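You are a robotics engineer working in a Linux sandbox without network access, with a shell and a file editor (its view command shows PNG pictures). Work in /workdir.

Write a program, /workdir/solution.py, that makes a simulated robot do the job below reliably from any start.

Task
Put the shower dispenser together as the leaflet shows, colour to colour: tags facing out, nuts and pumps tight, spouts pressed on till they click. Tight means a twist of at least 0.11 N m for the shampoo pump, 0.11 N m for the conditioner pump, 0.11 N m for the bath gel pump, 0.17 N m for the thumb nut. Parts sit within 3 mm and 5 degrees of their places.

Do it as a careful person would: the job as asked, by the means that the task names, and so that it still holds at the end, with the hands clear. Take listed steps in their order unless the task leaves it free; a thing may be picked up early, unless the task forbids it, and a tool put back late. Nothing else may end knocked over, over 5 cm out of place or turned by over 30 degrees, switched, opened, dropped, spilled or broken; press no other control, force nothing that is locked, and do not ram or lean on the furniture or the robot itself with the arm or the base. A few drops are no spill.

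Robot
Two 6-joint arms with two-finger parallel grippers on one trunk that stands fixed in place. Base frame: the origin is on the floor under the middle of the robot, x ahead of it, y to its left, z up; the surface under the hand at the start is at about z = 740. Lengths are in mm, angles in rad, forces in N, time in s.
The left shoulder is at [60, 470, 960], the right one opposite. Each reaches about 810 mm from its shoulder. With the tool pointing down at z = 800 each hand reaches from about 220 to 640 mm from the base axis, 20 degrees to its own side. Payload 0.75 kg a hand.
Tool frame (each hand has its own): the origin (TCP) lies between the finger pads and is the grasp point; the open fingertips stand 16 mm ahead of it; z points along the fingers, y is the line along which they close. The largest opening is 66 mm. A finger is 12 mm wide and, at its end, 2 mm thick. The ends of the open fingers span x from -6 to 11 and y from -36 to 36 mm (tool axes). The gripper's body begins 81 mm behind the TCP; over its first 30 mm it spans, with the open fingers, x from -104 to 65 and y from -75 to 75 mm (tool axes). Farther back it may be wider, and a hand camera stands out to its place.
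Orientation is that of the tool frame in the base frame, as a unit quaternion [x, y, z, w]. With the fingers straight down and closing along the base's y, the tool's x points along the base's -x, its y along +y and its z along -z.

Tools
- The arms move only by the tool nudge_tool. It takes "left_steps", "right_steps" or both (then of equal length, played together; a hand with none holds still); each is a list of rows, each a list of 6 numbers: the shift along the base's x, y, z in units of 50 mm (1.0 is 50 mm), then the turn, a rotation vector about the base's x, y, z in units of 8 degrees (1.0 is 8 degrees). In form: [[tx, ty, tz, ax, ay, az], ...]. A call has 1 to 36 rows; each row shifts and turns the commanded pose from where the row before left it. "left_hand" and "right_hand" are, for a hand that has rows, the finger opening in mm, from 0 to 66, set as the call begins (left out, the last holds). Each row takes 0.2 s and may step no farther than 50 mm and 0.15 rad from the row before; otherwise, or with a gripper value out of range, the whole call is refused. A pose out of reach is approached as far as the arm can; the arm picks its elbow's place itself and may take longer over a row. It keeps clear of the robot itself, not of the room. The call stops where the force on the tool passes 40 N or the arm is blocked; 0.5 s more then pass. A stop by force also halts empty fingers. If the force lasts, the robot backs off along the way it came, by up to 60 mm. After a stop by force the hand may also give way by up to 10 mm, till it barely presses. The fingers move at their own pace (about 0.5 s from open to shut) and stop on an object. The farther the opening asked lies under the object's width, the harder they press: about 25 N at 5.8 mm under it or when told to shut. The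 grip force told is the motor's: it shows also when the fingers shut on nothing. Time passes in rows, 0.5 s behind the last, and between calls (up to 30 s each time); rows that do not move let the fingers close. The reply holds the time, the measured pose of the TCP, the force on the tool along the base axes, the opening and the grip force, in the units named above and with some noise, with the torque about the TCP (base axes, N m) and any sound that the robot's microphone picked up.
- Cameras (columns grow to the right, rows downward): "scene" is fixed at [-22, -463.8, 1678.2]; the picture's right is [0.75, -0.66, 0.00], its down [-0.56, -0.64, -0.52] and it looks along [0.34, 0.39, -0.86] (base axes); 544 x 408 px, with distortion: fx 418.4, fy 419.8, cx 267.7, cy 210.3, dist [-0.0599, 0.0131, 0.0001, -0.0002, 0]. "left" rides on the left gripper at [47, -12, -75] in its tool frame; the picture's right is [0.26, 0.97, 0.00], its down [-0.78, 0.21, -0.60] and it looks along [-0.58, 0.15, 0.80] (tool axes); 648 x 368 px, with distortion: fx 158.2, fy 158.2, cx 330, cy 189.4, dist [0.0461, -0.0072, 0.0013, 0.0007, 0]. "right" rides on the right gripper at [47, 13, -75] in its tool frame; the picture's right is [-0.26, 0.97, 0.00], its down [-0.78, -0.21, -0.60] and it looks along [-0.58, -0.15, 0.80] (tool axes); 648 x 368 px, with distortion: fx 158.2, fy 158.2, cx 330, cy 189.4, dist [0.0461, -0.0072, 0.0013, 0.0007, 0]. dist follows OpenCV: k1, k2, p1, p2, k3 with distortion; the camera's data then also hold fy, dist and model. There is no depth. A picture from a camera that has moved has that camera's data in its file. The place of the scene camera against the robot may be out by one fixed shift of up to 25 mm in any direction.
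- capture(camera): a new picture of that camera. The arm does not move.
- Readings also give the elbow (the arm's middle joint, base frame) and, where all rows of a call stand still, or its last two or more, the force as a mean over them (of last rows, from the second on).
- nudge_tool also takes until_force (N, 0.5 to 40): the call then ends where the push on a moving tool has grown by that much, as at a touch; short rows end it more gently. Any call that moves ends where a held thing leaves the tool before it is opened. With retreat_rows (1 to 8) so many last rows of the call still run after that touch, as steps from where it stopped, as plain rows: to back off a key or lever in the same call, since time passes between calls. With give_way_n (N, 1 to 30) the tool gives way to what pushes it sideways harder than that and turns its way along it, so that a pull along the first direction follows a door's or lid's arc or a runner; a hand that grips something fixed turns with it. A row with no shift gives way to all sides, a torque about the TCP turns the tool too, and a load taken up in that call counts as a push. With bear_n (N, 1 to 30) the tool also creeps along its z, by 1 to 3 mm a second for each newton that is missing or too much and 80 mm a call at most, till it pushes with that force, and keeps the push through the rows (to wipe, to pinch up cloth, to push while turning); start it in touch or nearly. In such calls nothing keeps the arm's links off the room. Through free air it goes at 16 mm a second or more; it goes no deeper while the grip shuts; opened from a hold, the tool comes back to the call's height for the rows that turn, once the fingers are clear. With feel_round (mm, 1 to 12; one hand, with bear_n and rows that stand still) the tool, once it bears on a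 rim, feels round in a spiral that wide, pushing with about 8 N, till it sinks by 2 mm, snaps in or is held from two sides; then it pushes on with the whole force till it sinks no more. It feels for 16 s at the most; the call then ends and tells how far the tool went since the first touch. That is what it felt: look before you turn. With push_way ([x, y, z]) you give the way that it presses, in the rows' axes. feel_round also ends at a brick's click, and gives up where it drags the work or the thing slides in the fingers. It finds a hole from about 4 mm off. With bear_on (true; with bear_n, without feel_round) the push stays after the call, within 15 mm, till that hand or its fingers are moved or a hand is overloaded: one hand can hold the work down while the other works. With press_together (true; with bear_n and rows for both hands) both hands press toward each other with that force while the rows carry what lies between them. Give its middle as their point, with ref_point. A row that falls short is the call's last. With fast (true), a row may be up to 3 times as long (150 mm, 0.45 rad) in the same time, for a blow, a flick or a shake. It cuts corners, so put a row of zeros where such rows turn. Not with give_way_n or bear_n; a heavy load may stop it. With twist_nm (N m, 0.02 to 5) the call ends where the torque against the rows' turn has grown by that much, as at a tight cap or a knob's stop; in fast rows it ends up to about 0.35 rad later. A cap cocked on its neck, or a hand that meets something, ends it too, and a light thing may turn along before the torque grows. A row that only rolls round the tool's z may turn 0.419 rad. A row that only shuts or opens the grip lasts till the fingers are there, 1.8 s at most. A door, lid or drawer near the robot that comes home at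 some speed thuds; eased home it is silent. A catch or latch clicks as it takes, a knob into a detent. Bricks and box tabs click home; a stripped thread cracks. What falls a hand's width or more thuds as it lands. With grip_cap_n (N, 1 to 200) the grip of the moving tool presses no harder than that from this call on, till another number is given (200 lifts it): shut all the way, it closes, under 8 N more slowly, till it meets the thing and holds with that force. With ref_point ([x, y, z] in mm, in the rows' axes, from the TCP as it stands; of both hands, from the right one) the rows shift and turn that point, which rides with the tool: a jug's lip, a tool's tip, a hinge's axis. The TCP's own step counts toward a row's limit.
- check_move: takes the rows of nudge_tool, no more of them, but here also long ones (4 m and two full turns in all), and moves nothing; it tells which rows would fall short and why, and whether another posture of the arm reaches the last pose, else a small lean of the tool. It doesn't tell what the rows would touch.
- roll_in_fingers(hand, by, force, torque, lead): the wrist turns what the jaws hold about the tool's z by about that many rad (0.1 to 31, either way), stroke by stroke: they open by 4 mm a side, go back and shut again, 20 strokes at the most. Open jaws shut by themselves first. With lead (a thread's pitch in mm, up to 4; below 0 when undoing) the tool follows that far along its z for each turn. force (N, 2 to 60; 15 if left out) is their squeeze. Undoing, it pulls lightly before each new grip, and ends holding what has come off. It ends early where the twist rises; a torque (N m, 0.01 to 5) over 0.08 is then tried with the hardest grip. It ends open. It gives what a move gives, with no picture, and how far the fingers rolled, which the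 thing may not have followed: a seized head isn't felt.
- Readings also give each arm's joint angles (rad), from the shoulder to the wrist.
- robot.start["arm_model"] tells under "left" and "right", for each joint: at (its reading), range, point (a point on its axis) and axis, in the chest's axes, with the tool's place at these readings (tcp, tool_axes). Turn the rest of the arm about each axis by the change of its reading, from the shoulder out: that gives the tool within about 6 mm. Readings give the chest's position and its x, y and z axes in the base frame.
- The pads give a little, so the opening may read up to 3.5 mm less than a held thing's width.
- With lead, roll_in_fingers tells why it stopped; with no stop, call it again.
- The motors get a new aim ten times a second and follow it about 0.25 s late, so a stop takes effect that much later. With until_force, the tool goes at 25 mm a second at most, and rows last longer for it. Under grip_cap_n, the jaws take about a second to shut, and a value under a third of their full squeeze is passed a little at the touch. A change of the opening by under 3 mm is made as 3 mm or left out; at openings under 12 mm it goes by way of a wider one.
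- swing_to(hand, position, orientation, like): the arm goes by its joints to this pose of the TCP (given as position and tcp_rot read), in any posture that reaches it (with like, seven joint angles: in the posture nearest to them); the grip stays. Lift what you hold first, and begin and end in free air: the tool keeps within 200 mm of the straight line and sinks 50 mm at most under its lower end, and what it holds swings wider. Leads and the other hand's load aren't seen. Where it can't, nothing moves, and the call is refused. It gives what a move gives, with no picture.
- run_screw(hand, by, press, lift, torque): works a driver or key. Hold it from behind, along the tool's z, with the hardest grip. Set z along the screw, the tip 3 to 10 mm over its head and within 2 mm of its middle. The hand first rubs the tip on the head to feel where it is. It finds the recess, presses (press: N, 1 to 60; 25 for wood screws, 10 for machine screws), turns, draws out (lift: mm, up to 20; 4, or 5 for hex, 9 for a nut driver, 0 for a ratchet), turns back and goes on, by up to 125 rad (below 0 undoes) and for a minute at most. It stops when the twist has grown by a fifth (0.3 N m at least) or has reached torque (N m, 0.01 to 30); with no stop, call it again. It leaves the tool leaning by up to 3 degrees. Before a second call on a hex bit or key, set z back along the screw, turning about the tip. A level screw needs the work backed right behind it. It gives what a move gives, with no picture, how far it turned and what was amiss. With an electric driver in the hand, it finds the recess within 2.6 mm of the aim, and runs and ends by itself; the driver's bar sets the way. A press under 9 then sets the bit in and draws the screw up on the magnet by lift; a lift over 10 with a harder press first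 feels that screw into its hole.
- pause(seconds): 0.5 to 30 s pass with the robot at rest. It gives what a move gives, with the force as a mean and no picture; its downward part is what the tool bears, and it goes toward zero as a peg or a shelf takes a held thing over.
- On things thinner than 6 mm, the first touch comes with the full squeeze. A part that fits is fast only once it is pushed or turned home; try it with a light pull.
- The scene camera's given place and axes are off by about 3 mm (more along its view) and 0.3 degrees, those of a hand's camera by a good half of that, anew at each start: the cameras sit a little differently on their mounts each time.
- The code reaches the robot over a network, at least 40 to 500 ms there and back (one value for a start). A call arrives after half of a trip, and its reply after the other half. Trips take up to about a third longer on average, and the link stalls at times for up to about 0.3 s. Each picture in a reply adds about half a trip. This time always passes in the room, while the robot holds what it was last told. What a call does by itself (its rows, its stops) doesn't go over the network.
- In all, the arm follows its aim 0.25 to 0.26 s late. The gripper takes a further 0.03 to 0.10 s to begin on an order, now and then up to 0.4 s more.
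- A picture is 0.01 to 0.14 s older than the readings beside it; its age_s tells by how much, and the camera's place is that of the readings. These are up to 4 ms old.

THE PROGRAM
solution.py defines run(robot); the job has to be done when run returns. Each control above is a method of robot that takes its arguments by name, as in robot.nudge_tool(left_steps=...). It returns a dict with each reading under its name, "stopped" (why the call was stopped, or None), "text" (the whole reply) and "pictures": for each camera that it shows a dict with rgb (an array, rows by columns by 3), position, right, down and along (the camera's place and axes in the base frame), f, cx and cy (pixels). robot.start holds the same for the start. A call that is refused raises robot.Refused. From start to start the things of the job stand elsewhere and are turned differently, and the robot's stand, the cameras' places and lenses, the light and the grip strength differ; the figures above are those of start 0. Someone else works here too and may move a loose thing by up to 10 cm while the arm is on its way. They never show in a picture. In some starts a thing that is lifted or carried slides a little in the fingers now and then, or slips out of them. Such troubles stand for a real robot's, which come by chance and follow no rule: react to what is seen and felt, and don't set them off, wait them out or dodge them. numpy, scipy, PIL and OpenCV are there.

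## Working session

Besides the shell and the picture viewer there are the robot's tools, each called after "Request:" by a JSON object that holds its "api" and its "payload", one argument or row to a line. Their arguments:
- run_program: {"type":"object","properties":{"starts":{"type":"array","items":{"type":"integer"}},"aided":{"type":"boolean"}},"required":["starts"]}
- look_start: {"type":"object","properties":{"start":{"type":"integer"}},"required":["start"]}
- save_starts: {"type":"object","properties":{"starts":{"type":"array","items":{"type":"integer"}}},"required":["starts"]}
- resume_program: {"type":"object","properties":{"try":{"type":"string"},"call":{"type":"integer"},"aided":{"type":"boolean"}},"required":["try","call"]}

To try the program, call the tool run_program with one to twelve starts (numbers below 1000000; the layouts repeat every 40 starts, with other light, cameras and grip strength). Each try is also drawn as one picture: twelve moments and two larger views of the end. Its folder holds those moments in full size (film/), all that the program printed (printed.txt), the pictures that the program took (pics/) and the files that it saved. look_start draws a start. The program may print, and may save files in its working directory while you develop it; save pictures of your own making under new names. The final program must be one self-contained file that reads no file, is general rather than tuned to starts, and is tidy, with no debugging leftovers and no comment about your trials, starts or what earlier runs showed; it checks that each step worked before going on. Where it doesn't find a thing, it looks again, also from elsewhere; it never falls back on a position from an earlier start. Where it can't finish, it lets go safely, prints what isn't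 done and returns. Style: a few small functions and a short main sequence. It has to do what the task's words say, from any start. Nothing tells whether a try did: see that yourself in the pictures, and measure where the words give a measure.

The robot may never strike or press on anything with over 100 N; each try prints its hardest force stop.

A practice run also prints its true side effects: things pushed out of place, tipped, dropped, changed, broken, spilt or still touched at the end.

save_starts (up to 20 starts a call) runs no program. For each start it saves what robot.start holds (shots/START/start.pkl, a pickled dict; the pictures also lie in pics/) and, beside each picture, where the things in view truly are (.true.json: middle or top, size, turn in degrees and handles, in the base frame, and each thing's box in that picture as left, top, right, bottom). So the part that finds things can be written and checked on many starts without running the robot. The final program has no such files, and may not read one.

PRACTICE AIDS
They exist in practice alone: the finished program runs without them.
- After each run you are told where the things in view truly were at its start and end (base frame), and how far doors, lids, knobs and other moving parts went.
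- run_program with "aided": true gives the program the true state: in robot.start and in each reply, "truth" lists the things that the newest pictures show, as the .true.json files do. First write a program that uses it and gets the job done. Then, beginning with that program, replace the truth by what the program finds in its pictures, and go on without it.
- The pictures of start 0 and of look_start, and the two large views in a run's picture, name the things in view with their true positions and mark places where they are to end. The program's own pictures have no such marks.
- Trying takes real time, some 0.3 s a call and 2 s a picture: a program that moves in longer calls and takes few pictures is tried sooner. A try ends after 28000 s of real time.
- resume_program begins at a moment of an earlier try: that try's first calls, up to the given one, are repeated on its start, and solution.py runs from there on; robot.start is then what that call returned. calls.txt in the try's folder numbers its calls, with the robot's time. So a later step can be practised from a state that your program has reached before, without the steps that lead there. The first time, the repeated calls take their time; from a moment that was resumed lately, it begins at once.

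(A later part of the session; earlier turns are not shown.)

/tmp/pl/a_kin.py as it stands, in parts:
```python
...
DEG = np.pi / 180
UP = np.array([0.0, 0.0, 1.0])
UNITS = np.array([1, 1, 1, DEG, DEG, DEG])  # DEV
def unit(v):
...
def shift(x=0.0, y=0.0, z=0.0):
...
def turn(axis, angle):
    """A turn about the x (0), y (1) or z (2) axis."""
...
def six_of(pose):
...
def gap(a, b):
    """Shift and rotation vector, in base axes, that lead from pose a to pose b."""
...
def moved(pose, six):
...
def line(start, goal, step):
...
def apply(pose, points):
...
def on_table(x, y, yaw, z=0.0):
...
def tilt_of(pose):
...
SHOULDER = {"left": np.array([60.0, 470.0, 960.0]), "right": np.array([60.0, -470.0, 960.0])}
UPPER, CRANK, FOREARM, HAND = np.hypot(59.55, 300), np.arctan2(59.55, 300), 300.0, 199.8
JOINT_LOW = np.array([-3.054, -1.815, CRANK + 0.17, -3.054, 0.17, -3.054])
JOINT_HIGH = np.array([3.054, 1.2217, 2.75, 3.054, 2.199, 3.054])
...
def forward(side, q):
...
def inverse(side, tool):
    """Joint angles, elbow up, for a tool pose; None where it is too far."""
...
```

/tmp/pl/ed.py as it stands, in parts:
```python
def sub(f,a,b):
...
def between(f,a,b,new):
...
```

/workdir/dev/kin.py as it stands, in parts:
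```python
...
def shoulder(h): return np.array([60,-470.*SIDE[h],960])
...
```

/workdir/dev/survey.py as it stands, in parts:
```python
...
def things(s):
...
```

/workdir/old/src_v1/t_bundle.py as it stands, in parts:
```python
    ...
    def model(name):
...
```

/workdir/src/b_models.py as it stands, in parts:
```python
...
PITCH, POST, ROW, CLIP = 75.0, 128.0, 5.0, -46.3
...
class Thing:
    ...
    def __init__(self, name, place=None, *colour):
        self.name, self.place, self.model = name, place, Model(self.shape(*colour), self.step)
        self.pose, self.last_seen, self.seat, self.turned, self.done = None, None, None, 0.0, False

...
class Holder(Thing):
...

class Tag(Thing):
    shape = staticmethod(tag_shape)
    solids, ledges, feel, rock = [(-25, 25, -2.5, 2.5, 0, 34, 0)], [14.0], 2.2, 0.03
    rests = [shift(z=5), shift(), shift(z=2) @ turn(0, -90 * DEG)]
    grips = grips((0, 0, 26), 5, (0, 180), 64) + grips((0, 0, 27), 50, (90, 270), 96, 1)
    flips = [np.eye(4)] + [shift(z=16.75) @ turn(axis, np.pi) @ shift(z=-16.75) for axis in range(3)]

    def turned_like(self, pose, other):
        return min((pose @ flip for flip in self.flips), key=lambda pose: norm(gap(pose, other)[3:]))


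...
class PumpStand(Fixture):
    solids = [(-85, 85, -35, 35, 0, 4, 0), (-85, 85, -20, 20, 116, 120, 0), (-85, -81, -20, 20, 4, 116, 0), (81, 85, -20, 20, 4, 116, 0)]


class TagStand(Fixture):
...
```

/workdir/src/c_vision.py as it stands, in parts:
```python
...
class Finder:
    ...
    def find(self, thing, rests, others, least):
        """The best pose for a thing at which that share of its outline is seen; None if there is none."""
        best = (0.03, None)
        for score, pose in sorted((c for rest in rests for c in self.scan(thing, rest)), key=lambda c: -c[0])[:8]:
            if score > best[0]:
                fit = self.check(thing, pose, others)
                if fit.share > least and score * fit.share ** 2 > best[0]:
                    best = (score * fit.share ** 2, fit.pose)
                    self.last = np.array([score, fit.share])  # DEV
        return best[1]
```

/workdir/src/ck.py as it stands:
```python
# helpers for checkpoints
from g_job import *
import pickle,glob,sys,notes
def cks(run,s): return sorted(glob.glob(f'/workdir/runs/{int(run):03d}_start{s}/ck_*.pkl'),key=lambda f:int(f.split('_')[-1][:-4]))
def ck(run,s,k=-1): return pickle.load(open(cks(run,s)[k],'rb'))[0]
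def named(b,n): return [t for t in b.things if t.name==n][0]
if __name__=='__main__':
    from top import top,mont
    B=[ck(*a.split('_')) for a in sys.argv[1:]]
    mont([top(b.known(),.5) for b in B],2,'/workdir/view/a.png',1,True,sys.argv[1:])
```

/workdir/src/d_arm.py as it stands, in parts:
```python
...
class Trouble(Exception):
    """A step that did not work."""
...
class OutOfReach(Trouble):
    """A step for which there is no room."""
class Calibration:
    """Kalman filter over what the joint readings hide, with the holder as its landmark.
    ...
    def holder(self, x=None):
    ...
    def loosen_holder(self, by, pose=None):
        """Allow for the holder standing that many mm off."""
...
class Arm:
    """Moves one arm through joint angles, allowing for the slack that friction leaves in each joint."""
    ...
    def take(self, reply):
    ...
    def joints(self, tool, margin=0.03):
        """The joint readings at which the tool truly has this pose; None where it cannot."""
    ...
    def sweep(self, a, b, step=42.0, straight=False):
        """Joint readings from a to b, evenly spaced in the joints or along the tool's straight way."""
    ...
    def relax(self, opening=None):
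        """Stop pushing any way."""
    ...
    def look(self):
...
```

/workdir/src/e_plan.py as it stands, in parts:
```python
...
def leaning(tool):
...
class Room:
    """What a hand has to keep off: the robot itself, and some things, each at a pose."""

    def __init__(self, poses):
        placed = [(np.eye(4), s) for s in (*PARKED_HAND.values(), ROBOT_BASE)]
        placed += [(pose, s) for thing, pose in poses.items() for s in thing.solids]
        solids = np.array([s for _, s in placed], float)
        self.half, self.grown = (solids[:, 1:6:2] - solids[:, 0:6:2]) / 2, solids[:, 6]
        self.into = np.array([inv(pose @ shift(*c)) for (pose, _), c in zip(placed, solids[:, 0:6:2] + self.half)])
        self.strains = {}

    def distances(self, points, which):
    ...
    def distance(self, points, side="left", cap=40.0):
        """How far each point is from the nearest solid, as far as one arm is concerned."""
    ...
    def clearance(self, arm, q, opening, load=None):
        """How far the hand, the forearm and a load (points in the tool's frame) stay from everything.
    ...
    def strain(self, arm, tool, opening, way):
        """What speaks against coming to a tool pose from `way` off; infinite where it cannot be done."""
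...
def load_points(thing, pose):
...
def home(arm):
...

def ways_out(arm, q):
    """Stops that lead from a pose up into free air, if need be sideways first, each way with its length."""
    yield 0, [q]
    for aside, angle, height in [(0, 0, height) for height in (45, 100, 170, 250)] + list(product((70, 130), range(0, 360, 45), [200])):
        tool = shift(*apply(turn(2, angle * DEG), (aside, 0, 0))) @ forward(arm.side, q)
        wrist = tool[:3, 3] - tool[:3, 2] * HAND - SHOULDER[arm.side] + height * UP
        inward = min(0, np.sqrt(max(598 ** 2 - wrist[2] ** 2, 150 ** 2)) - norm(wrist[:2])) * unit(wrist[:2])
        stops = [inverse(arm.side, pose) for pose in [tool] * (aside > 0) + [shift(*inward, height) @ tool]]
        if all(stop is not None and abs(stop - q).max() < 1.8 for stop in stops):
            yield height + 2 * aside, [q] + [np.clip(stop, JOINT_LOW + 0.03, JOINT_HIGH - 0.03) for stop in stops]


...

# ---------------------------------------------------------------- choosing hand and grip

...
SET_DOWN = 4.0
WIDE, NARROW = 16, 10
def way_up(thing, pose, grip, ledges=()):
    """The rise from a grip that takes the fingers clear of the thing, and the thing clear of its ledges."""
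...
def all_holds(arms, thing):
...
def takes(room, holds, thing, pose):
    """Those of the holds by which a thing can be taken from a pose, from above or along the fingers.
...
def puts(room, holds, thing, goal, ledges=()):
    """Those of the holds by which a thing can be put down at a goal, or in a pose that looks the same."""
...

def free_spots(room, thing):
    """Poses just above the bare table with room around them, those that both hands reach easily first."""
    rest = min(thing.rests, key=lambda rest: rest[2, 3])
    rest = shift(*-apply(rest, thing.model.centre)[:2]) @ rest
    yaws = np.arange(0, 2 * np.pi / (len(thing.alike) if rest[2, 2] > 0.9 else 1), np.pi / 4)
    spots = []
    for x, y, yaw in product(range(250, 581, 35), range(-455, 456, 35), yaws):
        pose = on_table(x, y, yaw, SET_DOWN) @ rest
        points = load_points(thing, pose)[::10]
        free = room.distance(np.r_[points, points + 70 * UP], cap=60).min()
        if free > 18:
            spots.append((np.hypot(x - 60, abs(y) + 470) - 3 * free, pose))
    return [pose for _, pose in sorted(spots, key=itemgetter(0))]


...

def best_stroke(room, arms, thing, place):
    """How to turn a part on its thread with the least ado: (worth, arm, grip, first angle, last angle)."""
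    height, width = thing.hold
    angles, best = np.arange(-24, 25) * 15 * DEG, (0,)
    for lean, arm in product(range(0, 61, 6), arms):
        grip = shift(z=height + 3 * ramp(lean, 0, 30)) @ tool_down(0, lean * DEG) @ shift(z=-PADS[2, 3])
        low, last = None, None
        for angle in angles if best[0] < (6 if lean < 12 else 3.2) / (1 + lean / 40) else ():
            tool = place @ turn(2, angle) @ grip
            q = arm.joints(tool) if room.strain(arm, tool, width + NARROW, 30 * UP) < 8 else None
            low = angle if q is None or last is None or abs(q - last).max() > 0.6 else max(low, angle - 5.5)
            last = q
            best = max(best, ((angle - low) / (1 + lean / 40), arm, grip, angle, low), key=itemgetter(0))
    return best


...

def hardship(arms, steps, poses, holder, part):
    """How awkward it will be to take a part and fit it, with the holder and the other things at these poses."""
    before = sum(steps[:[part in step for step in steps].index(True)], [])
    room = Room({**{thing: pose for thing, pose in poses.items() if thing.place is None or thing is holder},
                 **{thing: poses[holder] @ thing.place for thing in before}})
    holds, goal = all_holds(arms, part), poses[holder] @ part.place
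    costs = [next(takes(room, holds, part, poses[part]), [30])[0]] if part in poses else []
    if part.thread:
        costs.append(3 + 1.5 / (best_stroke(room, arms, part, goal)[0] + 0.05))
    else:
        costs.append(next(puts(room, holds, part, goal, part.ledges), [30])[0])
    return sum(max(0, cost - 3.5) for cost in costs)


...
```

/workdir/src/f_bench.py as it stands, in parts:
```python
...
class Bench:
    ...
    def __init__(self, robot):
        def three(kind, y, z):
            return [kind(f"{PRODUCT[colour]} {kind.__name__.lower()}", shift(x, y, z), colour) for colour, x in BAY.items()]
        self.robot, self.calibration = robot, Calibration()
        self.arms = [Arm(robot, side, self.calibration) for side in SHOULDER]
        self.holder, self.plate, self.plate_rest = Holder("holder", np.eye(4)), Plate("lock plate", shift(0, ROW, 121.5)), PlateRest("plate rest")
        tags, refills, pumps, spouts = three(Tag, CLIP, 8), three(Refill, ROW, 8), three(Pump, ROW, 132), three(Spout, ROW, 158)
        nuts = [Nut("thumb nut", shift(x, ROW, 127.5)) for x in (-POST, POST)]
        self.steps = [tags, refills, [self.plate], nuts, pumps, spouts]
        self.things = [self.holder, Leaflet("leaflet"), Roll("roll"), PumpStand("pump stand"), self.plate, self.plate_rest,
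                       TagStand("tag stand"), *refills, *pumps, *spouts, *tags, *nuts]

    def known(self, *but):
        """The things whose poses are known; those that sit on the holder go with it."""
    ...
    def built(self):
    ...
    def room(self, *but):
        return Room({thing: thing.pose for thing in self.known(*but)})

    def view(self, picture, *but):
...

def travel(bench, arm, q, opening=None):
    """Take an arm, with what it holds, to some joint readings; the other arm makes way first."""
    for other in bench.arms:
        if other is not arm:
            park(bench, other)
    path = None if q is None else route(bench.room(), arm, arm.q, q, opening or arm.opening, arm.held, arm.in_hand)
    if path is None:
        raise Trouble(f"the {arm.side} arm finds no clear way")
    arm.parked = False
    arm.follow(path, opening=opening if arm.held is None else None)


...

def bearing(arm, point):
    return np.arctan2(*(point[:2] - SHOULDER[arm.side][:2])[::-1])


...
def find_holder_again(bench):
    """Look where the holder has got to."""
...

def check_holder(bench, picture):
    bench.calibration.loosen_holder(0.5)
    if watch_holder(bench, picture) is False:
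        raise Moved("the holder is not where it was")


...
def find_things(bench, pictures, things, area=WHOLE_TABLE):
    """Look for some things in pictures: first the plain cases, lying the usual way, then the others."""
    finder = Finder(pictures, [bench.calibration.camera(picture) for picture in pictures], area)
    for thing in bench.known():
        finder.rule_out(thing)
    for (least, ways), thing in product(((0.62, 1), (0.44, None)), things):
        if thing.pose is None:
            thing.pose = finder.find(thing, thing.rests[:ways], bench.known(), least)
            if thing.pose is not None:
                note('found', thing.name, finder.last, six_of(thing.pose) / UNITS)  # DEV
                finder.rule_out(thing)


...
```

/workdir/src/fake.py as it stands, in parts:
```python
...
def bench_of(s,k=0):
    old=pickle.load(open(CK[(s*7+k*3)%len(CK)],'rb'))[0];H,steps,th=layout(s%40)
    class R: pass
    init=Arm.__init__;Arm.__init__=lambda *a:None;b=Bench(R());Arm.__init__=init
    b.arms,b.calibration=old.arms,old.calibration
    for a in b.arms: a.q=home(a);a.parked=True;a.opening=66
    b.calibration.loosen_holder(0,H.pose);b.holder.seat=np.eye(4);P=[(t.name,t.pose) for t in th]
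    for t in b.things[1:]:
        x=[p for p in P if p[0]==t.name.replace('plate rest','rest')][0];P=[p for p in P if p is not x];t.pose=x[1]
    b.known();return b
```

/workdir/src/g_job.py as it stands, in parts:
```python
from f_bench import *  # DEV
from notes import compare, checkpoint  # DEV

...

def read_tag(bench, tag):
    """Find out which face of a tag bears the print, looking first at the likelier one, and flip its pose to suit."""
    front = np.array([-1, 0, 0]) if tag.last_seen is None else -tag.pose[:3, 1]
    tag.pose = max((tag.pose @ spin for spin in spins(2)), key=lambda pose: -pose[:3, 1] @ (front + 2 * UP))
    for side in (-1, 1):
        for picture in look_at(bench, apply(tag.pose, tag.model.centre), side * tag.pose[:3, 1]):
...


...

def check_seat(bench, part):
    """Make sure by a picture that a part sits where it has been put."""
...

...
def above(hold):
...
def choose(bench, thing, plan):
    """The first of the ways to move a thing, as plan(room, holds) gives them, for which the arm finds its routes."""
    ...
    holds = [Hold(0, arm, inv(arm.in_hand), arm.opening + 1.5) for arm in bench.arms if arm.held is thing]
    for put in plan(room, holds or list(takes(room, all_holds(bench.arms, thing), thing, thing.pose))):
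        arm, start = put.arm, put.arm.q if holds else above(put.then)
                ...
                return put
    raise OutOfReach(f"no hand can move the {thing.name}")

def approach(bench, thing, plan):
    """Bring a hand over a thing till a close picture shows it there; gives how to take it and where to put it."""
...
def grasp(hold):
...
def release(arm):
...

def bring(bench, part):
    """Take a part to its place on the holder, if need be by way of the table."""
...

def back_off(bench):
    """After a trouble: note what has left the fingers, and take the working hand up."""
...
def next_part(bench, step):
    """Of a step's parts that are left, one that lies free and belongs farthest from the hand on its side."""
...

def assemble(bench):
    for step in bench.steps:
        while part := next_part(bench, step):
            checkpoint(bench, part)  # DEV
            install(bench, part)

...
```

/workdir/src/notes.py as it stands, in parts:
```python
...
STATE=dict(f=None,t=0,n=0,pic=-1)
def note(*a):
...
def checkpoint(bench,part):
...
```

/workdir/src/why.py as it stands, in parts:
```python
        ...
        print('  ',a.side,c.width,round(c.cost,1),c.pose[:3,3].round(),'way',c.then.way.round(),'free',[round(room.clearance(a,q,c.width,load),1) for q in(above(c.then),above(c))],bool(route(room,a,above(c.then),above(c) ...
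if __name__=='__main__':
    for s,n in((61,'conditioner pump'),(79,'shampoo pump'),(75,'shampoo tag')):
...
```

```bash
cd /workdir/src; export OMP_NUM_THREADS=1 OPENBLAS_NUM_THREADS=1; cat > e.py <<'E'
from ed import *
f='e_plan.py'
sub(f,'''some things, each at a pose."""

    def __init__(self, poses):''','''some things, given as (thing, pose)."""

    def __init__(self, poses):
        self.poses = poses''')
sub(f,"for thing, pose in poses.items() for s in thing.solids]","for thing, pose in poses for s in thing.solids]")
between(f,'def ways_out','# ---------------------------------------------------------------- choosing','''def ways_up(arm, q):
    """Stops that lead from some joint readings up into free air, ever higher."""
    yield [q]
    tool = forward(arm.side, q)
    for height in (45, 100, 170, 250):
        wrist = tool[:3, 3] - tool[:3, 2] * HAND - SHOULDER[arm.side] + height * UP
        inward = min(0, np.sqrt(max(598 ** 2 - wrist[2] ** 2, 150 ** 2)) - norm(wrist[:2])) * unit(wrist[:2])
        stop = inverse(arm.side, shift(*inward, height) @ tool)
        if stop is not None and abs(stop - q).max() < 1.8:
            yield [q, np.clip(stop, JOINT_LOW + 0.03, JOINT_HIGH - 0.03)]


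def wander(arm, trees, clear, tries):
    """Grow two trees of ways by random steps till they can be joined; gives the stops from one root to the other."""
    rng = np.random.default_rng(0)
    for k in range(tries):
        own, other = trees[k % 3 // 2], trees[1 - k % 3 // 2]
        way = own[rng.integers(len(own), size=2).max()]
        step = rng.normal(size=6) * np.repeat(rng.random(2) * [80, 0.5], 3)
        q = arm.joints(moved(arm.tool(way[-1]), step))
        if q is not None and abs(q - way[-1]).max() < 1.5 and clear([way[-1], q]):
            own += [way + up for up in islice(ways_up(arm, q), 0, None, 3) if clear(up)]
            meet = min(other, key=lambda way: norm(way[-1] - own[-1][-1]) * rng.uniform(1, 1.5))
            if clear([own[-1][-1], meet[-1]]):
                rest, stops = (own[-1] + meet[::-1])[::1 if own is trees[0] else -1], []
                while len(rest) > 1:
                    stops.append(rest[0])
                    rest = rest[max((j for j in range(2, len(rest)) if clear([rest[0], rest[j]])), default=1):]
                return stops + rest
    return None


def route(room, arm, start, goal, opening, thing=None, in_hand=None, tries=0):
    """Joint readings, one a row, that lead clear of everything from start to goal; None if none are found."""
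    load = None if thing is None else load_points(thing, in_hand)
    ends = [(forward(arm.side, q)[:3, 3], room.clearance(arm, q, opening, load)) for q in (start, goal)]
    upright = isinstance(thing, Refill) and max(tilt_of(forward(arm.side, q) @ in_hand) for q in (start, goal)) + 0.25

    @lru_cache(None)
    def leg(a, b, straight=False):
        if a > b:
            return leg(b, a) and leg(b, a)[::-1]
        rows, since = [np.array(a)], 0.0
        for q in arm.sweep(np.array(a), np.array(b), 10.5, straight) or [None]:
            if q is None or upright and tilt_of(forward(arm.side, q) @ in_hand) > upright:
                return None if straight else leg(a, b, True)
            at, free = forward(arm.side, q)[:3, 3], room.clearance(arm, q, opening, load)
            if free < min(12 if tries else 18, *(0.7 * own + 0.06 * norm(at - end) - 1 for end, own in ends)):
                return None
            since += 10.5
            if since >= min(42, 1.6 * free):
                rows, since = rows + [q], 0.0
        return rows + [np.array(b)] * (since > 0)

    def clear(stops):
        return all(leg(tuple(a), tuple(b)) for a, b in zip(stops, stops[1:]))

    trees = [list(filter(clear, ways_up(arm, q))) for q in (start, goal)]
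    ways = sorted(product(enumerate(trees[0]), enumerate(trees[1])), key=lambda pair: pair[0][0] + pair[1][0])
    ways = (out + middle + into[::-1] for middle, ((_, out), (_, into)) in product(([], [home(arm)]), ways))
    stops = next(filter(clear, ways), None) or wander(arm, trees, clear, tries)
    return stops and [q for a, b in zip(stops, stops[1:]) for q in leg(tuple(a), tuple(b))[1:]]


''')
between(f,'def free_spots','def best_stroke','''def free_spots(room, thing, rest, near):
    """Poses just above the bare table with room around them, those near to a point first."""
    rest = shift(*-apply(rest, thing.model.centre)[:2]) @ rest
    yaws = np.arange(0, 2 * np.pi / (len(thing.alike) if rest[2, 2] > 0.9 else 1), np.pi / 4)
    spots = []
    for x, y, yaw in product(range(225, 600, 35), range(-525, 526, 35), yaws):
        pose = on_table(x, y, yaw, SET_DOWN) @ rest
        points = load_points(thing, pose)[::10]
        free = room.distance(np.r_[points, points + 70 * UP], cap=60).min()
        if free > 18:
            spots.append((np.hypot(x - near[0], 2 * (y - near[1])) / 2 - 3 * free, pose))
    return [pose for _, pose in sorted(spots, key=itemgetter(0))]


def usual_holds(arms, thing):
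    return [hold for hold in all_holds(arms, thing) if hold.cost <= 2]


def set_downs(room, holds, thing, onward, near):
    """Ways to set a thing down on the table so that one of the onward holds can take it again, if possible upright."""
    found = []
    for rest in (rest for rest in thing.rests if holds and onward and apply(rest, thing.model.corners)[:, 2].min() < 2):
        for k, spot in enumerate(free_spots(room, thing, rest, near)[:400] if not found else ()):
            for put in islice(puts(room, holds[:12], thing, spot), 1):
                found += [put._replace(cost=put.cost + take.cost + 3) for take in islice(takes(room, onward, thing, shift(z=-SET_DOWN) @ spot), 1)]
            if k > 40 and len(found) > 15:
                break
    return sorted(found, key=itemgetter(0))[:6]


def transfers(room, arms, holds, thing, goal):
    """Ways to bring a held thing to a goal, or else to a spot where it can be gripped anew, the best first."""
    found = list(islice(puts(room, [hold for hold in holds if hold.width > thing.firm - 6], thing, goal, thing.ledges), 6))
    if not found or found[0].cost > 11:
        onward = [put for hold in usual_holds(arms, thing) for put in islice(puts(room, [hold], thing, goal, thing.ledges), 1)]
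        found += set_downs(room, holds, thing, onward, (250, 0))
    return sorted(found, key=itemgetter(0))


''')
between(f,'def hardship',None,'''AWKWARD = 11.0
FOOTPRINT = np.array(list(product(np.linspace(-145, 145, 25), np.linspace(-55, 55, 10), [5.0])))


def take_cost(arms, poses, part):
    """How awkward it is to take a part from among some other things."""
    room = Room(poses)
    if room.distance(load_points(part, shift(z=12) @ part.pose)).min() == 0 and Room(
            [(thing, pose) for thing, pose in poses if isinstance(thing, Pump)]).distance(load_points(part, shift(z=12) @ part.pose)).min() == 0:
        return 50.0
    return next(takes(room, all_holds(arms, part), part, part.pose), [99.0])[0]


def dragged(pose, point, pull):
    """The poses that the holder goes through when it is dragged by one of its points."""
    poses, count = [pose], int(norm(pull) / 14) + 1
    for _ in range(count):
        x, y, _ = poses[-1][:3, :3] @ point
        spin = (x * pull[1] - y * pull[0]) / count / (x * x + y * y + 140 ** 2)
        poses.append(moved(poses[-1], [pull[0] / count + spin * y, pull[1] / count - spin * x, 0, 0, 0, spin]))
    return poses


def remoteness(pose, parts):
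    """How badly the places of some parts lie for the hands, with the holder at a pose."""
    total = max(0, 270 - apply(pose, FOOTPRINT)[:, 0].min()) / 10
    for part in parts:
        far = [norm((pose @ part.place)[:2, 3] - shoulder[:2]) for shoulder in SHOULDER.values()]
        far = far[int(part.pose[1, 3] < 0)] if isinstance(part, Plate) else min(far)
        total += max(0, far - 575) / (8 if isinstance(part, (Plate, Nut)) else 25)
    return total


def in_the_way(parts, way):
    """Those of some loose parts that the holder meets on a way, or comes too close to at its end."""
    passed, reached = (cKDTree(np.vstack([apply(pose, FOOTPRINT)[:, :2] for pose in poses])) for poses in (way, way[-1:]))
    spots = {part: load_points(part, part.pose)[::4, :2] for part in parts}
    return [part for part in parts if passed.query(spots[part])[0].min() < 7 or len(way) > 1 and reached.query(spots[part])[0].min() < 18]


def pulls(room, arms, holder, parts):
    """Ways to drag the holder, the best for fitting some parts first: (cost, hold, poses on the way)."""
    fixed = Room([(thing, pose) for thing, pose in room.poses if isinstance(thing, (Fixture, Plate))])
    free = min(14, fixed.distance(apply(holder.pose, FOOTPRINT)).min() - 1)
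    holds = {(hold.arm, round(hold.grip[0, 3] / 100)): hold for hold in list(takes(room, all_holds(arms, holder), holder, holder.pose))[::-1]}
    queue = []
    for length, angle, hold in product((30, 60, 90, 130, 180), range(0, 360, 20), holds.values()):
        way = dragged(holder.pose, hold.grip[:3, 3], apply(turn(2, angle * DEG), (length, 0, 0)))
        heappush(queue, (remoteness(way[-1], parts) + 3 + length / 150 + hold.cost / 5, False, len(queue), hold, way))
    while queue:
        cost, final, k, hold, way = heappop(queue)
        if final:
            yield cost, hold, way
        elif all(fixed.distance(apply(pose, FOOTPRINT)).min() > free for pose in way) and can_drag(room, holder, hold, way):
            heappush(queue, (cost + 3 * len(in_the_way(parts, way)), True, k, hold, way))


def can_drag(room, thing, hold, way):
    """Whether a hand can go along with a thing, once the loose parts are out of the way."""
    fixed = [(other, pose) for other, pose in room.poses if other is not thing]
    return all(Room([*fixed, (thing, pose)]).strain(hold.arm, pose @ hold.grip, hold.width + NARROW, hold.way) < 9 for pose in way[:0:-3])


def stand_shifts(room, arms, stand, part):
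    """Ways to slide the pump stand a little, so that a part is easier to take: (cost, hold, poses on the way)."""
    others = [(thing, pose) for thing, pose in room.poses if thing not in (stand, part)]
    around, found = Room([*others, (part, part.pose)]), []
    holds = list(islice(takes(room, all_holds(arms, stand), stand, stand.pose), 8))
    for length, angle, yaw in product((38, 25), range(0, 360, 30), (0, -18, 18)):
        pose = moved(stand.first_pose, [*apply(turn(2, angle * DEG), (length, 0, 0)), 0, 0, yaw * DEG])
        way = [stand.pose, *line(stand.pose, pose, 12)]
        before, after = ((around.distance(load_points(stand, at)) < 3).sum() for at in (stand.pose, pose))
        for hold in islice((hold for hold in holds if can_drag(room, stand, hold, way)), 1):
            found.append((take_cost(arms, [*others, (stand, pose)], part) + max(0, after - before) + abs(yaw) / 20, hold, way))
    return sorted(found, key=itemgetter(0))
''')
f='b_models.py'
sub(f,"""(81, 85, -20, 20, 4, 116, 0)]
""","""(81, 85, -20, 20, 4, 116, 0)]
    grips, first_pose = sum((grips((x, 0, 117), 40, (0, 180), 48, abs(x) / 50) for x in (-60, 0, 60)), []), None
""")
sub(f,'''class Tag(Thing):''','''class Dispenser:
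    """The room that the holder takes up once the parts are on it."""

    solids = [*Holder.solids, (-142, 142, -19, 29, 0, 139, 0), (-POST + 36, POST - 36, -12, 22, 0, 178, 0)]


class Tag(Thing):''')
sub(f,"self.turned, self.done = None, None, None, 0.0, False","self.turned, self.done, self.not_at = None, None, None, 0.0, False, []")
f='c_vision.py'
sub(f,"""            if score > best[0]:
""","""            score *= 0.3 ** any(norm(gap(pose, wrong)[:2]) < 15 for wrong in thing.not_at)
            if score > best[0]:
""")
f='f_bench.py'
sub(f,"""        return Room({thing: thing.pose for thing in self.known(*but)})
""","""        return Room([(thing, thing.pose) for thing in self.known(*but)])

    def loose_parts(self):
        return [thing for thing in self.known() if thing.place is not None and thing.seat is None]
""")
between(f,"def travel","def bearing",'''def move(bench, arm, q, opening=None):
    """Take an arm, with what it holds, to some joint readings."""
    paths = (route(bench.room(), arm, arm.q, q, opening or arm.opening, arm.held, arm.in_hand, tries) for tries in (0, 2000) if q is not None)
    path = next(filter(None, paths), None)
    if path is None:
        raise Trouble(f"the {arm.side} arm finds no clear way")
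    arm.parked = False
    arm.follow(path, opening=opening if arm.held is None else None)


def park(bench, arm):
    if not arm.parked:
        move(bench, arm, home(arm))
        arm.parked = True


def travel(bench, arm, q, opening=None):
    """Move an arm once the other has made way."""
    for other in bench.arms:
        if other is not arm:
            park(bench, other)
    move(bench, arm, q, opening)


''')
f='g_job.py'
sub(f,"""    if thing.pose is None:
        find_things(bench, [picture], [thing], around(old, 130))""","""    if thing.pose is None:
        thing.not_at.append(old)
        find_things(bench, [picture], [thing], around(old, 130))""")
between(f,"    for put in plan(room, holds or","    raise OutOfReach",'''    options = list(plan(room, holds or list(takes(room, all_holds(bench.arms, thing), thing, thing.pose))))
    for tries, put in product((0, 400), options):
        arm, start = put.arm, put.arm.q if holds else above(put.then)
        if route(room, arm, start, above(put), put.width, thing, inv(put.grip), tries):
            if holds or route(bench.room(), arm, arm.q, start, min(66, put.width + WIDE), tries=tries):
                note('chose', thing.name, arm.side, put.cost, put.width, put.pose[:3, 3], leaning(put.pose @ put.grip) / 1.2 / DEG, tries)  # DEV
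                return put
''')
between(f,"def bring","def back_off",'''def fetch(bench, part, plan):
    """Get a part into a hand; gives where to put it."""
    if any(arm.held is part for arm in bench.arms):
        return choose(bench, part, plan)
    hold, put = approach(bench, part, plan)
    pick_up(bench, part, hold)
    return put


def bring(bench, part):
    """Take a part to its place on the holder, if need be by way of the table."""
    def goal():
        return bench.calibration.holder() @ part.place @ shift(z=part.thread)

    for _ in range(4):
        put = fetch(bench, part, lambda room, holds: transfers(room, bench.arms, holds, part, goal()))
        if norm(gap(put.pose, goal())[:3]) < 1:
            return put_in(bench, put.arm, put.pose)
        put_down(bench, put.arm, put.pose)
    raise Trouble(f"the {part.name} cannot be brought to its place")


# ---------------------------------------------------------------- making room


def move_aside(bench, part, way=()):
    """Put a part where it is easy to take and not in the holder's way."""
    def plan(room, holds):
        later = Room(room.poses + [(Dispenser, pose) for pose in (bench.holder.pose, *way[::-3])])
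        return set_downs(later, holds, part, usual_holds(bench.arms, part), (380, 0.8 * SHOULDER[holds[0].arm.side][1])) if holds else []

    put = fetch(bench, part, plan)
    put_down(bench, put.arm, put.pose)


def drag(bench, thing, hold, way):
    """Slide the holder or the pump stand over the table, pulling as hard as it takes."""
    arm, pull = hold.arm, np.zeros(3)
    note('drag', thing.name, arm.side, hold.grip[:3, 3], gap(way[0], way[-1]) / UNITS)  # DEV
    travel(bench, arm, above(hold), min(66, hold.width + WIDE))
    if thing is bench.holder:
        check_holder(bench, arm.look())
    grasp(hold)
    for pose in way[1:] + way[-1:] * 4:
        if norm(gap(arm.tool(), way[-1] @ hold.grip)[:2]) > 4:
            arm.follow(arm.path(line(arm.tool(), pose @ hold.grip, 6)), pull)
            pull += 0.12 * gap(arm.tool(), pose @ hold.grip)[:3] * [1, 1, 0]
            pull *= min(1, 14 / norm(pull))
            note('pull', pull, gap(arm.tool(), pose @ hold.grip) / UNITS)  # DEV
    arm.relax()
    arm.hold(thing, inv(hold.grip))
    release(arm)
    if thing is bench.holder:
        bench.calibration.loosen_holder(0, thing.pose)
        find_holder_again(bench)


def pull_holder(bench, hold, way):
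    for part in in_the_way(bench.loose_parts(), way):
        move_aside(bench, part, way)
    drag(bench, bench.holder, hold, way)


def blockers(bench, part):
    """The things that have to make way before a part can be taken."""
    others = sorted(bench.known(part), key=lambda thing: (isinstance(thing, (Holder, PumpStand)), norm(gap(thing.pose, part.pose)[:2])))[::-1]
    if take_cost(bench.arms, bench.room(part).poses, part) < AWKWARD:
        return []
    movable = [thing for thing in others if isinstance(thing, PumpStand) or thing in bench.loose_parts() or (thing,) == bench.built()]
    stay, found = [(thing, thing.pose) for thing in others if thing not in movable], []
    limit = max(AWKWARD, take_cost(bench.arms, stay, part) + 6)
    for thing in movable:
        if norm(gap(thing.pose, part.pose)[:2]) > 300 or take_cost(bench.arms, [*stay, (thing, thing.pose)], part) < limit:
            stay.append((thing, thing.pose))
        else:
            found.append(thing)
    return found[::-1]


def lay_bare(bench, part):
    """Move away whatever keeps the hands from a part."""
    for thing in blockers(bench, part):
        note('blocked', part.name, 'by', thing.name)  # DEV
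        if thing in bench.waiting:
            continue
        bench.waiting.append(part)
        if isinstance(thing, PumpStand):
            thing.first_pose = thing.pose if thing.first_pose is None else thing.first_pose
            for _, hold, way in stand_shifts(bench.room(), bench.arms, thing, part)[:1]:
                drag(bench, thing, hold, way)
        elif thing is bench.holder:
            fixed = [(other, other.pose) for other in bench.known() if isinstance(other, Fixture)]
            options = islice(pulls(bench.room(), bench.arms, thing, bench.loose_parts()), 40)
            options = [(cost + take_cost(bench.arms, [*fixed, (thing, way[-1])], part), hold, way) for cost, hold, way in options if not in_the_way([part], way)]
            for _, hold, way in sorted(options, key=itemgetter(0))[:1]:
                pull_holder(bench, hold, way)
        else:
            move_aside(bench, thing)
        bench.waiting.pop()


def make_room(bench):
    """Draw the holder within easy reach, and fetch the parts that lie on it or that it would hide once it is full."""
    for _ in range(4):
        best = next(pulls(bench.room(), bench.arms, bench.holder, bench.loose_parts()), [np.inf])
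        note('remoteness', remoteness(bench.holder.pose, bench.loose_parts()), best[0])  # DEV
        if best[0] > remoteness(bench.holder.pose, bench.loose_parts()):
            break
        pull_holder(bench, *best[1:])
    for part in bench.loose_parts():
        later = [(thing, thing.pose) for thing in bench.known() if isinstance(thing, Fixture) and not isinstance(thing, PumpStand)]
        hidden = isinstance(part, (Nut, Pump, Spout)) and take_cost(bench.arms, [*later, (Dispenser, bench.holder.pose)], part) > AWKWARD
        if hidden or in_the_way([part], [bench.holder.pose]):
            note('early', part.name, hidden)  # DEV
            move_aside(bench, part)


# ---------------------------------------------------------------- the job


''')
sub(f,"""        if thing.pose is None:
            continue
        put = choose""","""        if thing.pose is None:
            continue
        lay_bare(bench, thing)
        put = choose""")
sub('f_bench.py',"self.robot, self.calibration = robot, Calibration()","self.robot, self.calibration, self.waiting = robot, Calibration(), []")
sub(f,"""def assemble(bench):
""","""def assemble(bench):
    if bench.built() == (bench.holder,):  # DEV
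        checkpoint(bench, bench.holder)  # DEV
        make_room(bench)  # DEV
""")
E
python3 e.py
cat > dry.py <<'E'
# dry.py layouts: runs the job's logic with the hands' work faked
from fake import *
import g_job,f_bench,time,traceback
out=[]
def follow(s,path,push=None,opening=None,**k):
    s.q=path[-1]
    if opening: s.opening=opening
Arm.follow=follow;Arm.look=lambda s:None;Arm.hold=lambda s,t,i=None:s.__dict__.update(held=t,in_hand=i)
for n in('locate','read_tag','check_seat','check_holder','checkpoint'): setattr(g_job,n,lambda *a:None)
def nm(p): return p.name[0]+type(p).__name__[:2]
def pick_up(b,t,h): a=h.arm;a.q=above(h);a.opening=h.width-1.5;a.hold(t,inv(h.grip));t.pose=None;out.append(f' {nm(t)}{a.side[0].upper()}{"t"*(h.width==4)}{h.cost:.0f}')
def put_in(b,a,g):
    p=a.held;travel(b,a,a.joints(shift(*way_up(p,g,inv(a.in_hand),p.ledges))@g@inv(a.in_hand)));l=leaning(g@inv(a.in_hand))/1.2/DEG;p.seat=inv(b.calibration.holder())@g;a.hold(None)
    if l>25 and not isinstance(p,Pump): out.append(f'/{l:.0f}')
    elif out[-1][0]==' ' and out[-1][5:].isdigit() and int(out[-1][5:])<6: out.pop()
def put_down(b,a,s):
    p=a.held;travel(b,a,a.joints(shift(*way_up(p,s,inv(a.in_hand)))@shift(z=-SET_DOWN)@s@inv(a.in_hand)));p.pose=shift(z=-SET_DOWN)@s;a.hold(None);out.append('>')
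def screw_tight(b,p):
    w=best_stroke(b.room(p),b.arms,p,b.calibration.holder()@p.place);p.seat=p.place
    if not w[0]: raise OutOfReach('turn')
    l=leaning(w[2])/1.2/DEG
    if l>13: out.append(f' [{nm(p)}{l:.0f}:{w[3]-w[4]:.1f}]')
def drag(b,t,h,way):
    travel(b,h.arm,above(h),min(66,h.width+WIDE));h.arm.q=h.arm.joints(shift(*h.way)@way[-1]@h.grip);t.pose=way[-1];g=six_of(way[-1])/UNITS;out.append(f' {t.name.upper()[:4]}({g[0]:.0f},{g[1]:.0f},{g[5]:.0f})')
    if t is b.holder: b.calibration.loosen_holder(0,t.pose)
def install(b,p):
    try:
        g_job.bring(b,p)
        if p.thread: screw_tight(b,p)
    except Trouble as t:
        out.append(f' !!{t}');pickle.dump((b,None),open(f'/tmp/fail_{S}_{nm(p)}.pkl','wb'));b.waiting=[]
        for a in b.arms: a.hold(None);a.q=home(a)
    p.seat=p.place;p.done=True
for f in(pick_up,put_in,put_down,screw_tight,drag,install): setattr(g_job,f.__name__,f)
if __name__=='__main__':
  for S in map(int,sys.argv[1:]):
    notes.STATE['f']=open(f'/tmp/dry{S}.txt','w');b=bench_of(S,S//40);out.clear();t0=time.time()
    try: g_job.make_room(b)
    except Trouble as t: out.append(f' !!{t}');pickle.dump((b,None),open(f'/tmp/fail_{S}_room.pkl','wb'));b.waiting=[]
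    out.append(' |');t1=time.time();pickle.dump((b,None),open(f'/tmp/room_{S}.pkl','wb'))
    for step in b.steps:
        while p:=next_part(b,step): install(b,p)
    print(S,''.join(out),' ;',round(t1-t0),round(time.time()-t1),flush=True)
E
cat > par.sh <<'E'
#!/bin/bash
# par.sh script args...: runs the script on each arg, two at a time
export OMP_NUM_THREADS=1 OPENBLAS_NUM_THREADS=1
s=$1; shift; printf '%s\n' "$@" | xargs -P2 -n1 python3 /workdir/src/$s 2>&1 | tee /tmp/par_out | sort -n -s
E
chmod +x par.sh; time ./par.sh dry.py 1 9 21 22 29 35 39 32
```

```text
Traceback (most recent call last):
  File "/workdir/src/dry.py", line 40, in <module>
    out.append(' |');t1=time.time();pickle.dump((b,None),open(f'/tmp/room_{S}.pkl','wb'))
                                    ~~~~~~~~~~~^^^^^^^^^^^^^^^^^^^^^^^^^^^^^^^^^^^^^^^^^^
AttributeError: Can't get local object 'bench_of.<locals>.R'
Traceback (most recent call last):
  File "/workdir/src/dry.py", line 40, in <module>
    out.append(' |');t1=time.time();pickle.dump((b,None),open(f'/tmp/room_{S}.pkl','wb'))
                                    ~~~~~~~~~~~^^^^^^^^^^^^^^^^^^^^^^^^^^^^^^^^^^^^^^^^^^
AttributeError: Can't get local object 'bench_of.<locals>.R'
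Traceback (most recent call last):
  File "/workdir/src/dry.py", line 40, in <module>
    out.append(' |');t1=time.time();pickle.dump((b,None),open(f'/tmp/room_{S}.pkl','wb'))
                                    ~~~~~~~~~~~^^^^^^^^^^^^^^^^^^^^^^^^^^^^^^^^^^^^^^^^^^
AttributeError: Can't get local object 'bench_of.<locals>.R'
Traceback (most recent call last):
  File "/workdir/src/dry.py", line 40, in <module>
    out.append(' |');t1=time.time();pickle.dump((b,None),open(f'/tmp/room_{S}.pkl','wb'))
                                    ~~~~~~~~~~~^^^^^^^^^^^^^^^^^^^^^^^^^^^^^^^^^^^^^^^^^^
AttributeError: Can't get local object 'bench_of.<locals>.R'
Traceback (most recent call last):
  File "/workdir/src/dry.py", line 38, in <module>
    try: g_job.make_room(b)
         ~~~~~~~~~~~~~~~^^^
  File "/workdir/src/g_job.py", line 409, in make_room
    pull_holder(bench, *best[1:])
    ~~~~~~~~~~~^^^^^^^^^^^^^^^^^^
  File "/workdir/src/g_job.py", line 360, in pull_holder
    move_aside(bench, part, way)
    ~~~~~~~~~~^^^^^^^^^^^^^^^^^^
  File "/workdir/src/g_job.py", line 332, in move_aside
    put = fetch(bench, part, plan)
  File "/workdir/src/g_job.py", line 305, in fetch
    hold, put = approach(bench, part, plan)
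                ~~~~~~~~^^^^^^^^^^^^^^^^^^^
  File "/workdir/src/g_job.py", line 141, in approach
    put = choose(bench, thing, plan)
  File "/workdir/src/g_job.py", line 128, in choose
    raise OutOfReach(f"no hand can move the {thing.name}")
d_arm.OutOfReach: no hand can move the thumb nut

During handling of the above exception, another exception occurred:

Traceback (most recent call last):
  File "/workdir/src/dry.py", line 39, in <module>
    except Trouble as t: out.append(f' !!{t}');pickle.dump((b,None),open(f'/tmp/fail_{S}_room.pkl','wb'));b.waiting=[]
                                               ~~~~~~~~~~~^^^^^^^^^^^^^^^^^^^^^^^^^^^^^^^^^^^^^^^^^^^^^^^
AttributeError: Can't get local object 'bench_of.<locals>.R'
Traceback (most recent call last):
  File "/workdir/src/dry.py", line 40, in <module>
    out.append(' |');t1=time.time();pickle.dump((b,None),open(f'/tmp/room_{S}.pkl','wb'))
                                    ~~~~~~~~~~~^^^^^^^^^^^^^^^^^^^^^^^^^^^^^^^^^^^^^^^^^^
AttributeError: Can't get local object 'bench_of.<locals>.R'
Traceback (most recent call last):
  File "/workdir/src/dry.py", line 40, in <module>
    out.append(' |');t1=time.time();pickle.dump((b,None),open(f'/tmp/room_{S}.pkl','wb'))
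                                    ~~~~~~~~~~~^^^^^^^^^^^^^^^^^^^^^^^^^^^^^^^^^^^^^^^^^^
AttributeError: Can't get local object 'bench_of.<locals>.R'
Traceback (most recent call last):
  File "/workdir/src/dry.py", line 40, in <module>
    out.append(' |');t1=time.time();pickle.dump((b,None),open(f'/tmp/room_{S}.pkl','wb'))
                                    ~~~~~~~~~~~^^^^^^^^^^^^^^^^^^^^^^^^^^^^^^^^^^^^^^^^^^
AttributeError: Can't get local object 'bench_of.<locals>.R'
real	0m42.574s
user	1m9.920s
sys	0m0.301s
```

```bash
cd /workdir/src; sed -i 's/b=Bench(R())/b=Bench(None)/' fake.py; sed -i 's#| sort -n -s#| grep -v "^    " | sort -n -s | uniq#' par.sh; time ./par.sh dry.py 1 9 21 22 29 35 39 32
```

```text
1  HOLD(364,-13,93) | !!no hand can move the lock plate cPuRt8> sPuR6 bSpR12 sSpR6  ; 6 26
9  HOLD(446,31,83) | sTaL1> bPuR6 PUMP(514,-295,95) sPuR7  ; 4 36
21  HOLD(383,9,-98) | tNuR5/40 bPuR3> cSpR9/48  ; 6 27
22  cPuR2> | !!no hand can move the lock plate tNuL8 sPuR8 sSpR7/48 cSpR2>  ; 9 27
29  cSpR5> !!no hand can move the thumb nut | bTaL1> cTaL1> !!no hand can move the shampoo tag bReL1> bReR3/40 cReL2> cReR2/32 !!no hand can move the shampoo refill !!no hand can move the lock plate tNuL10/48 [tNu42:1.3] [tNu24:2.4] [sPu42:0.8] [cPu36:1.3] [bPu30:2.1] sSpR7/48 cSpR4/40 bSpR9  ; 9 25
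32  sSpR2> HOLD(374,-71,173) HOLD(414,35,-153) HOLD(422,62,-150) | !!no hand can move the thumb nut sSpR2> cSpR5/32  ; 17 22
35  HOLD(413,-54,132) | sTaL3> sReL3/40 cPuR9 sPuR11  ; 5 22
39  | bReL2/32 PUMP(533,-242,80) sPuR3> sSpR4> cSpR9  ; 4 47
real	2m34.038s
user	4m59.680s
sys	0m0.477s
```

```bash
cd /workdir/src; cat > hook2.py <<'E'
import g_job,os,notes
from g_job import *
def th(bench,n):
    T=bench.robot.last.get('truth');T=T['things'] if isinstance(T,dict) else (T or [])
    return [(t['centre'],t['yaw'],t['tilt']) for t in T if n in t['name']]
old=g_job.drag
def drag(bench,thing,hold,way):
    n=g_job.note;g_job.note=lambda *a:n(*a,th(bench,thing.name))
    try: old(bench,thing,hold,way);g_job.note('dragged',six_of(way[-1])/UNITS,six_of(bench.known() and thing.pose)/UNITS)
    finally: g_job.note=n
def assemble(bench):
    checkpoint(bench,bench.holder);make_room(bench)
    for p in bench.steps[4]:
        if p.pose is not None: lay_bare(bench,p)
g_job.assemble=assemble;g_job.drag=drag
E
echo '{"hook":"hook2"}' > cfg.json; python3 -c "import hook2"
```

```text
(no output)
```

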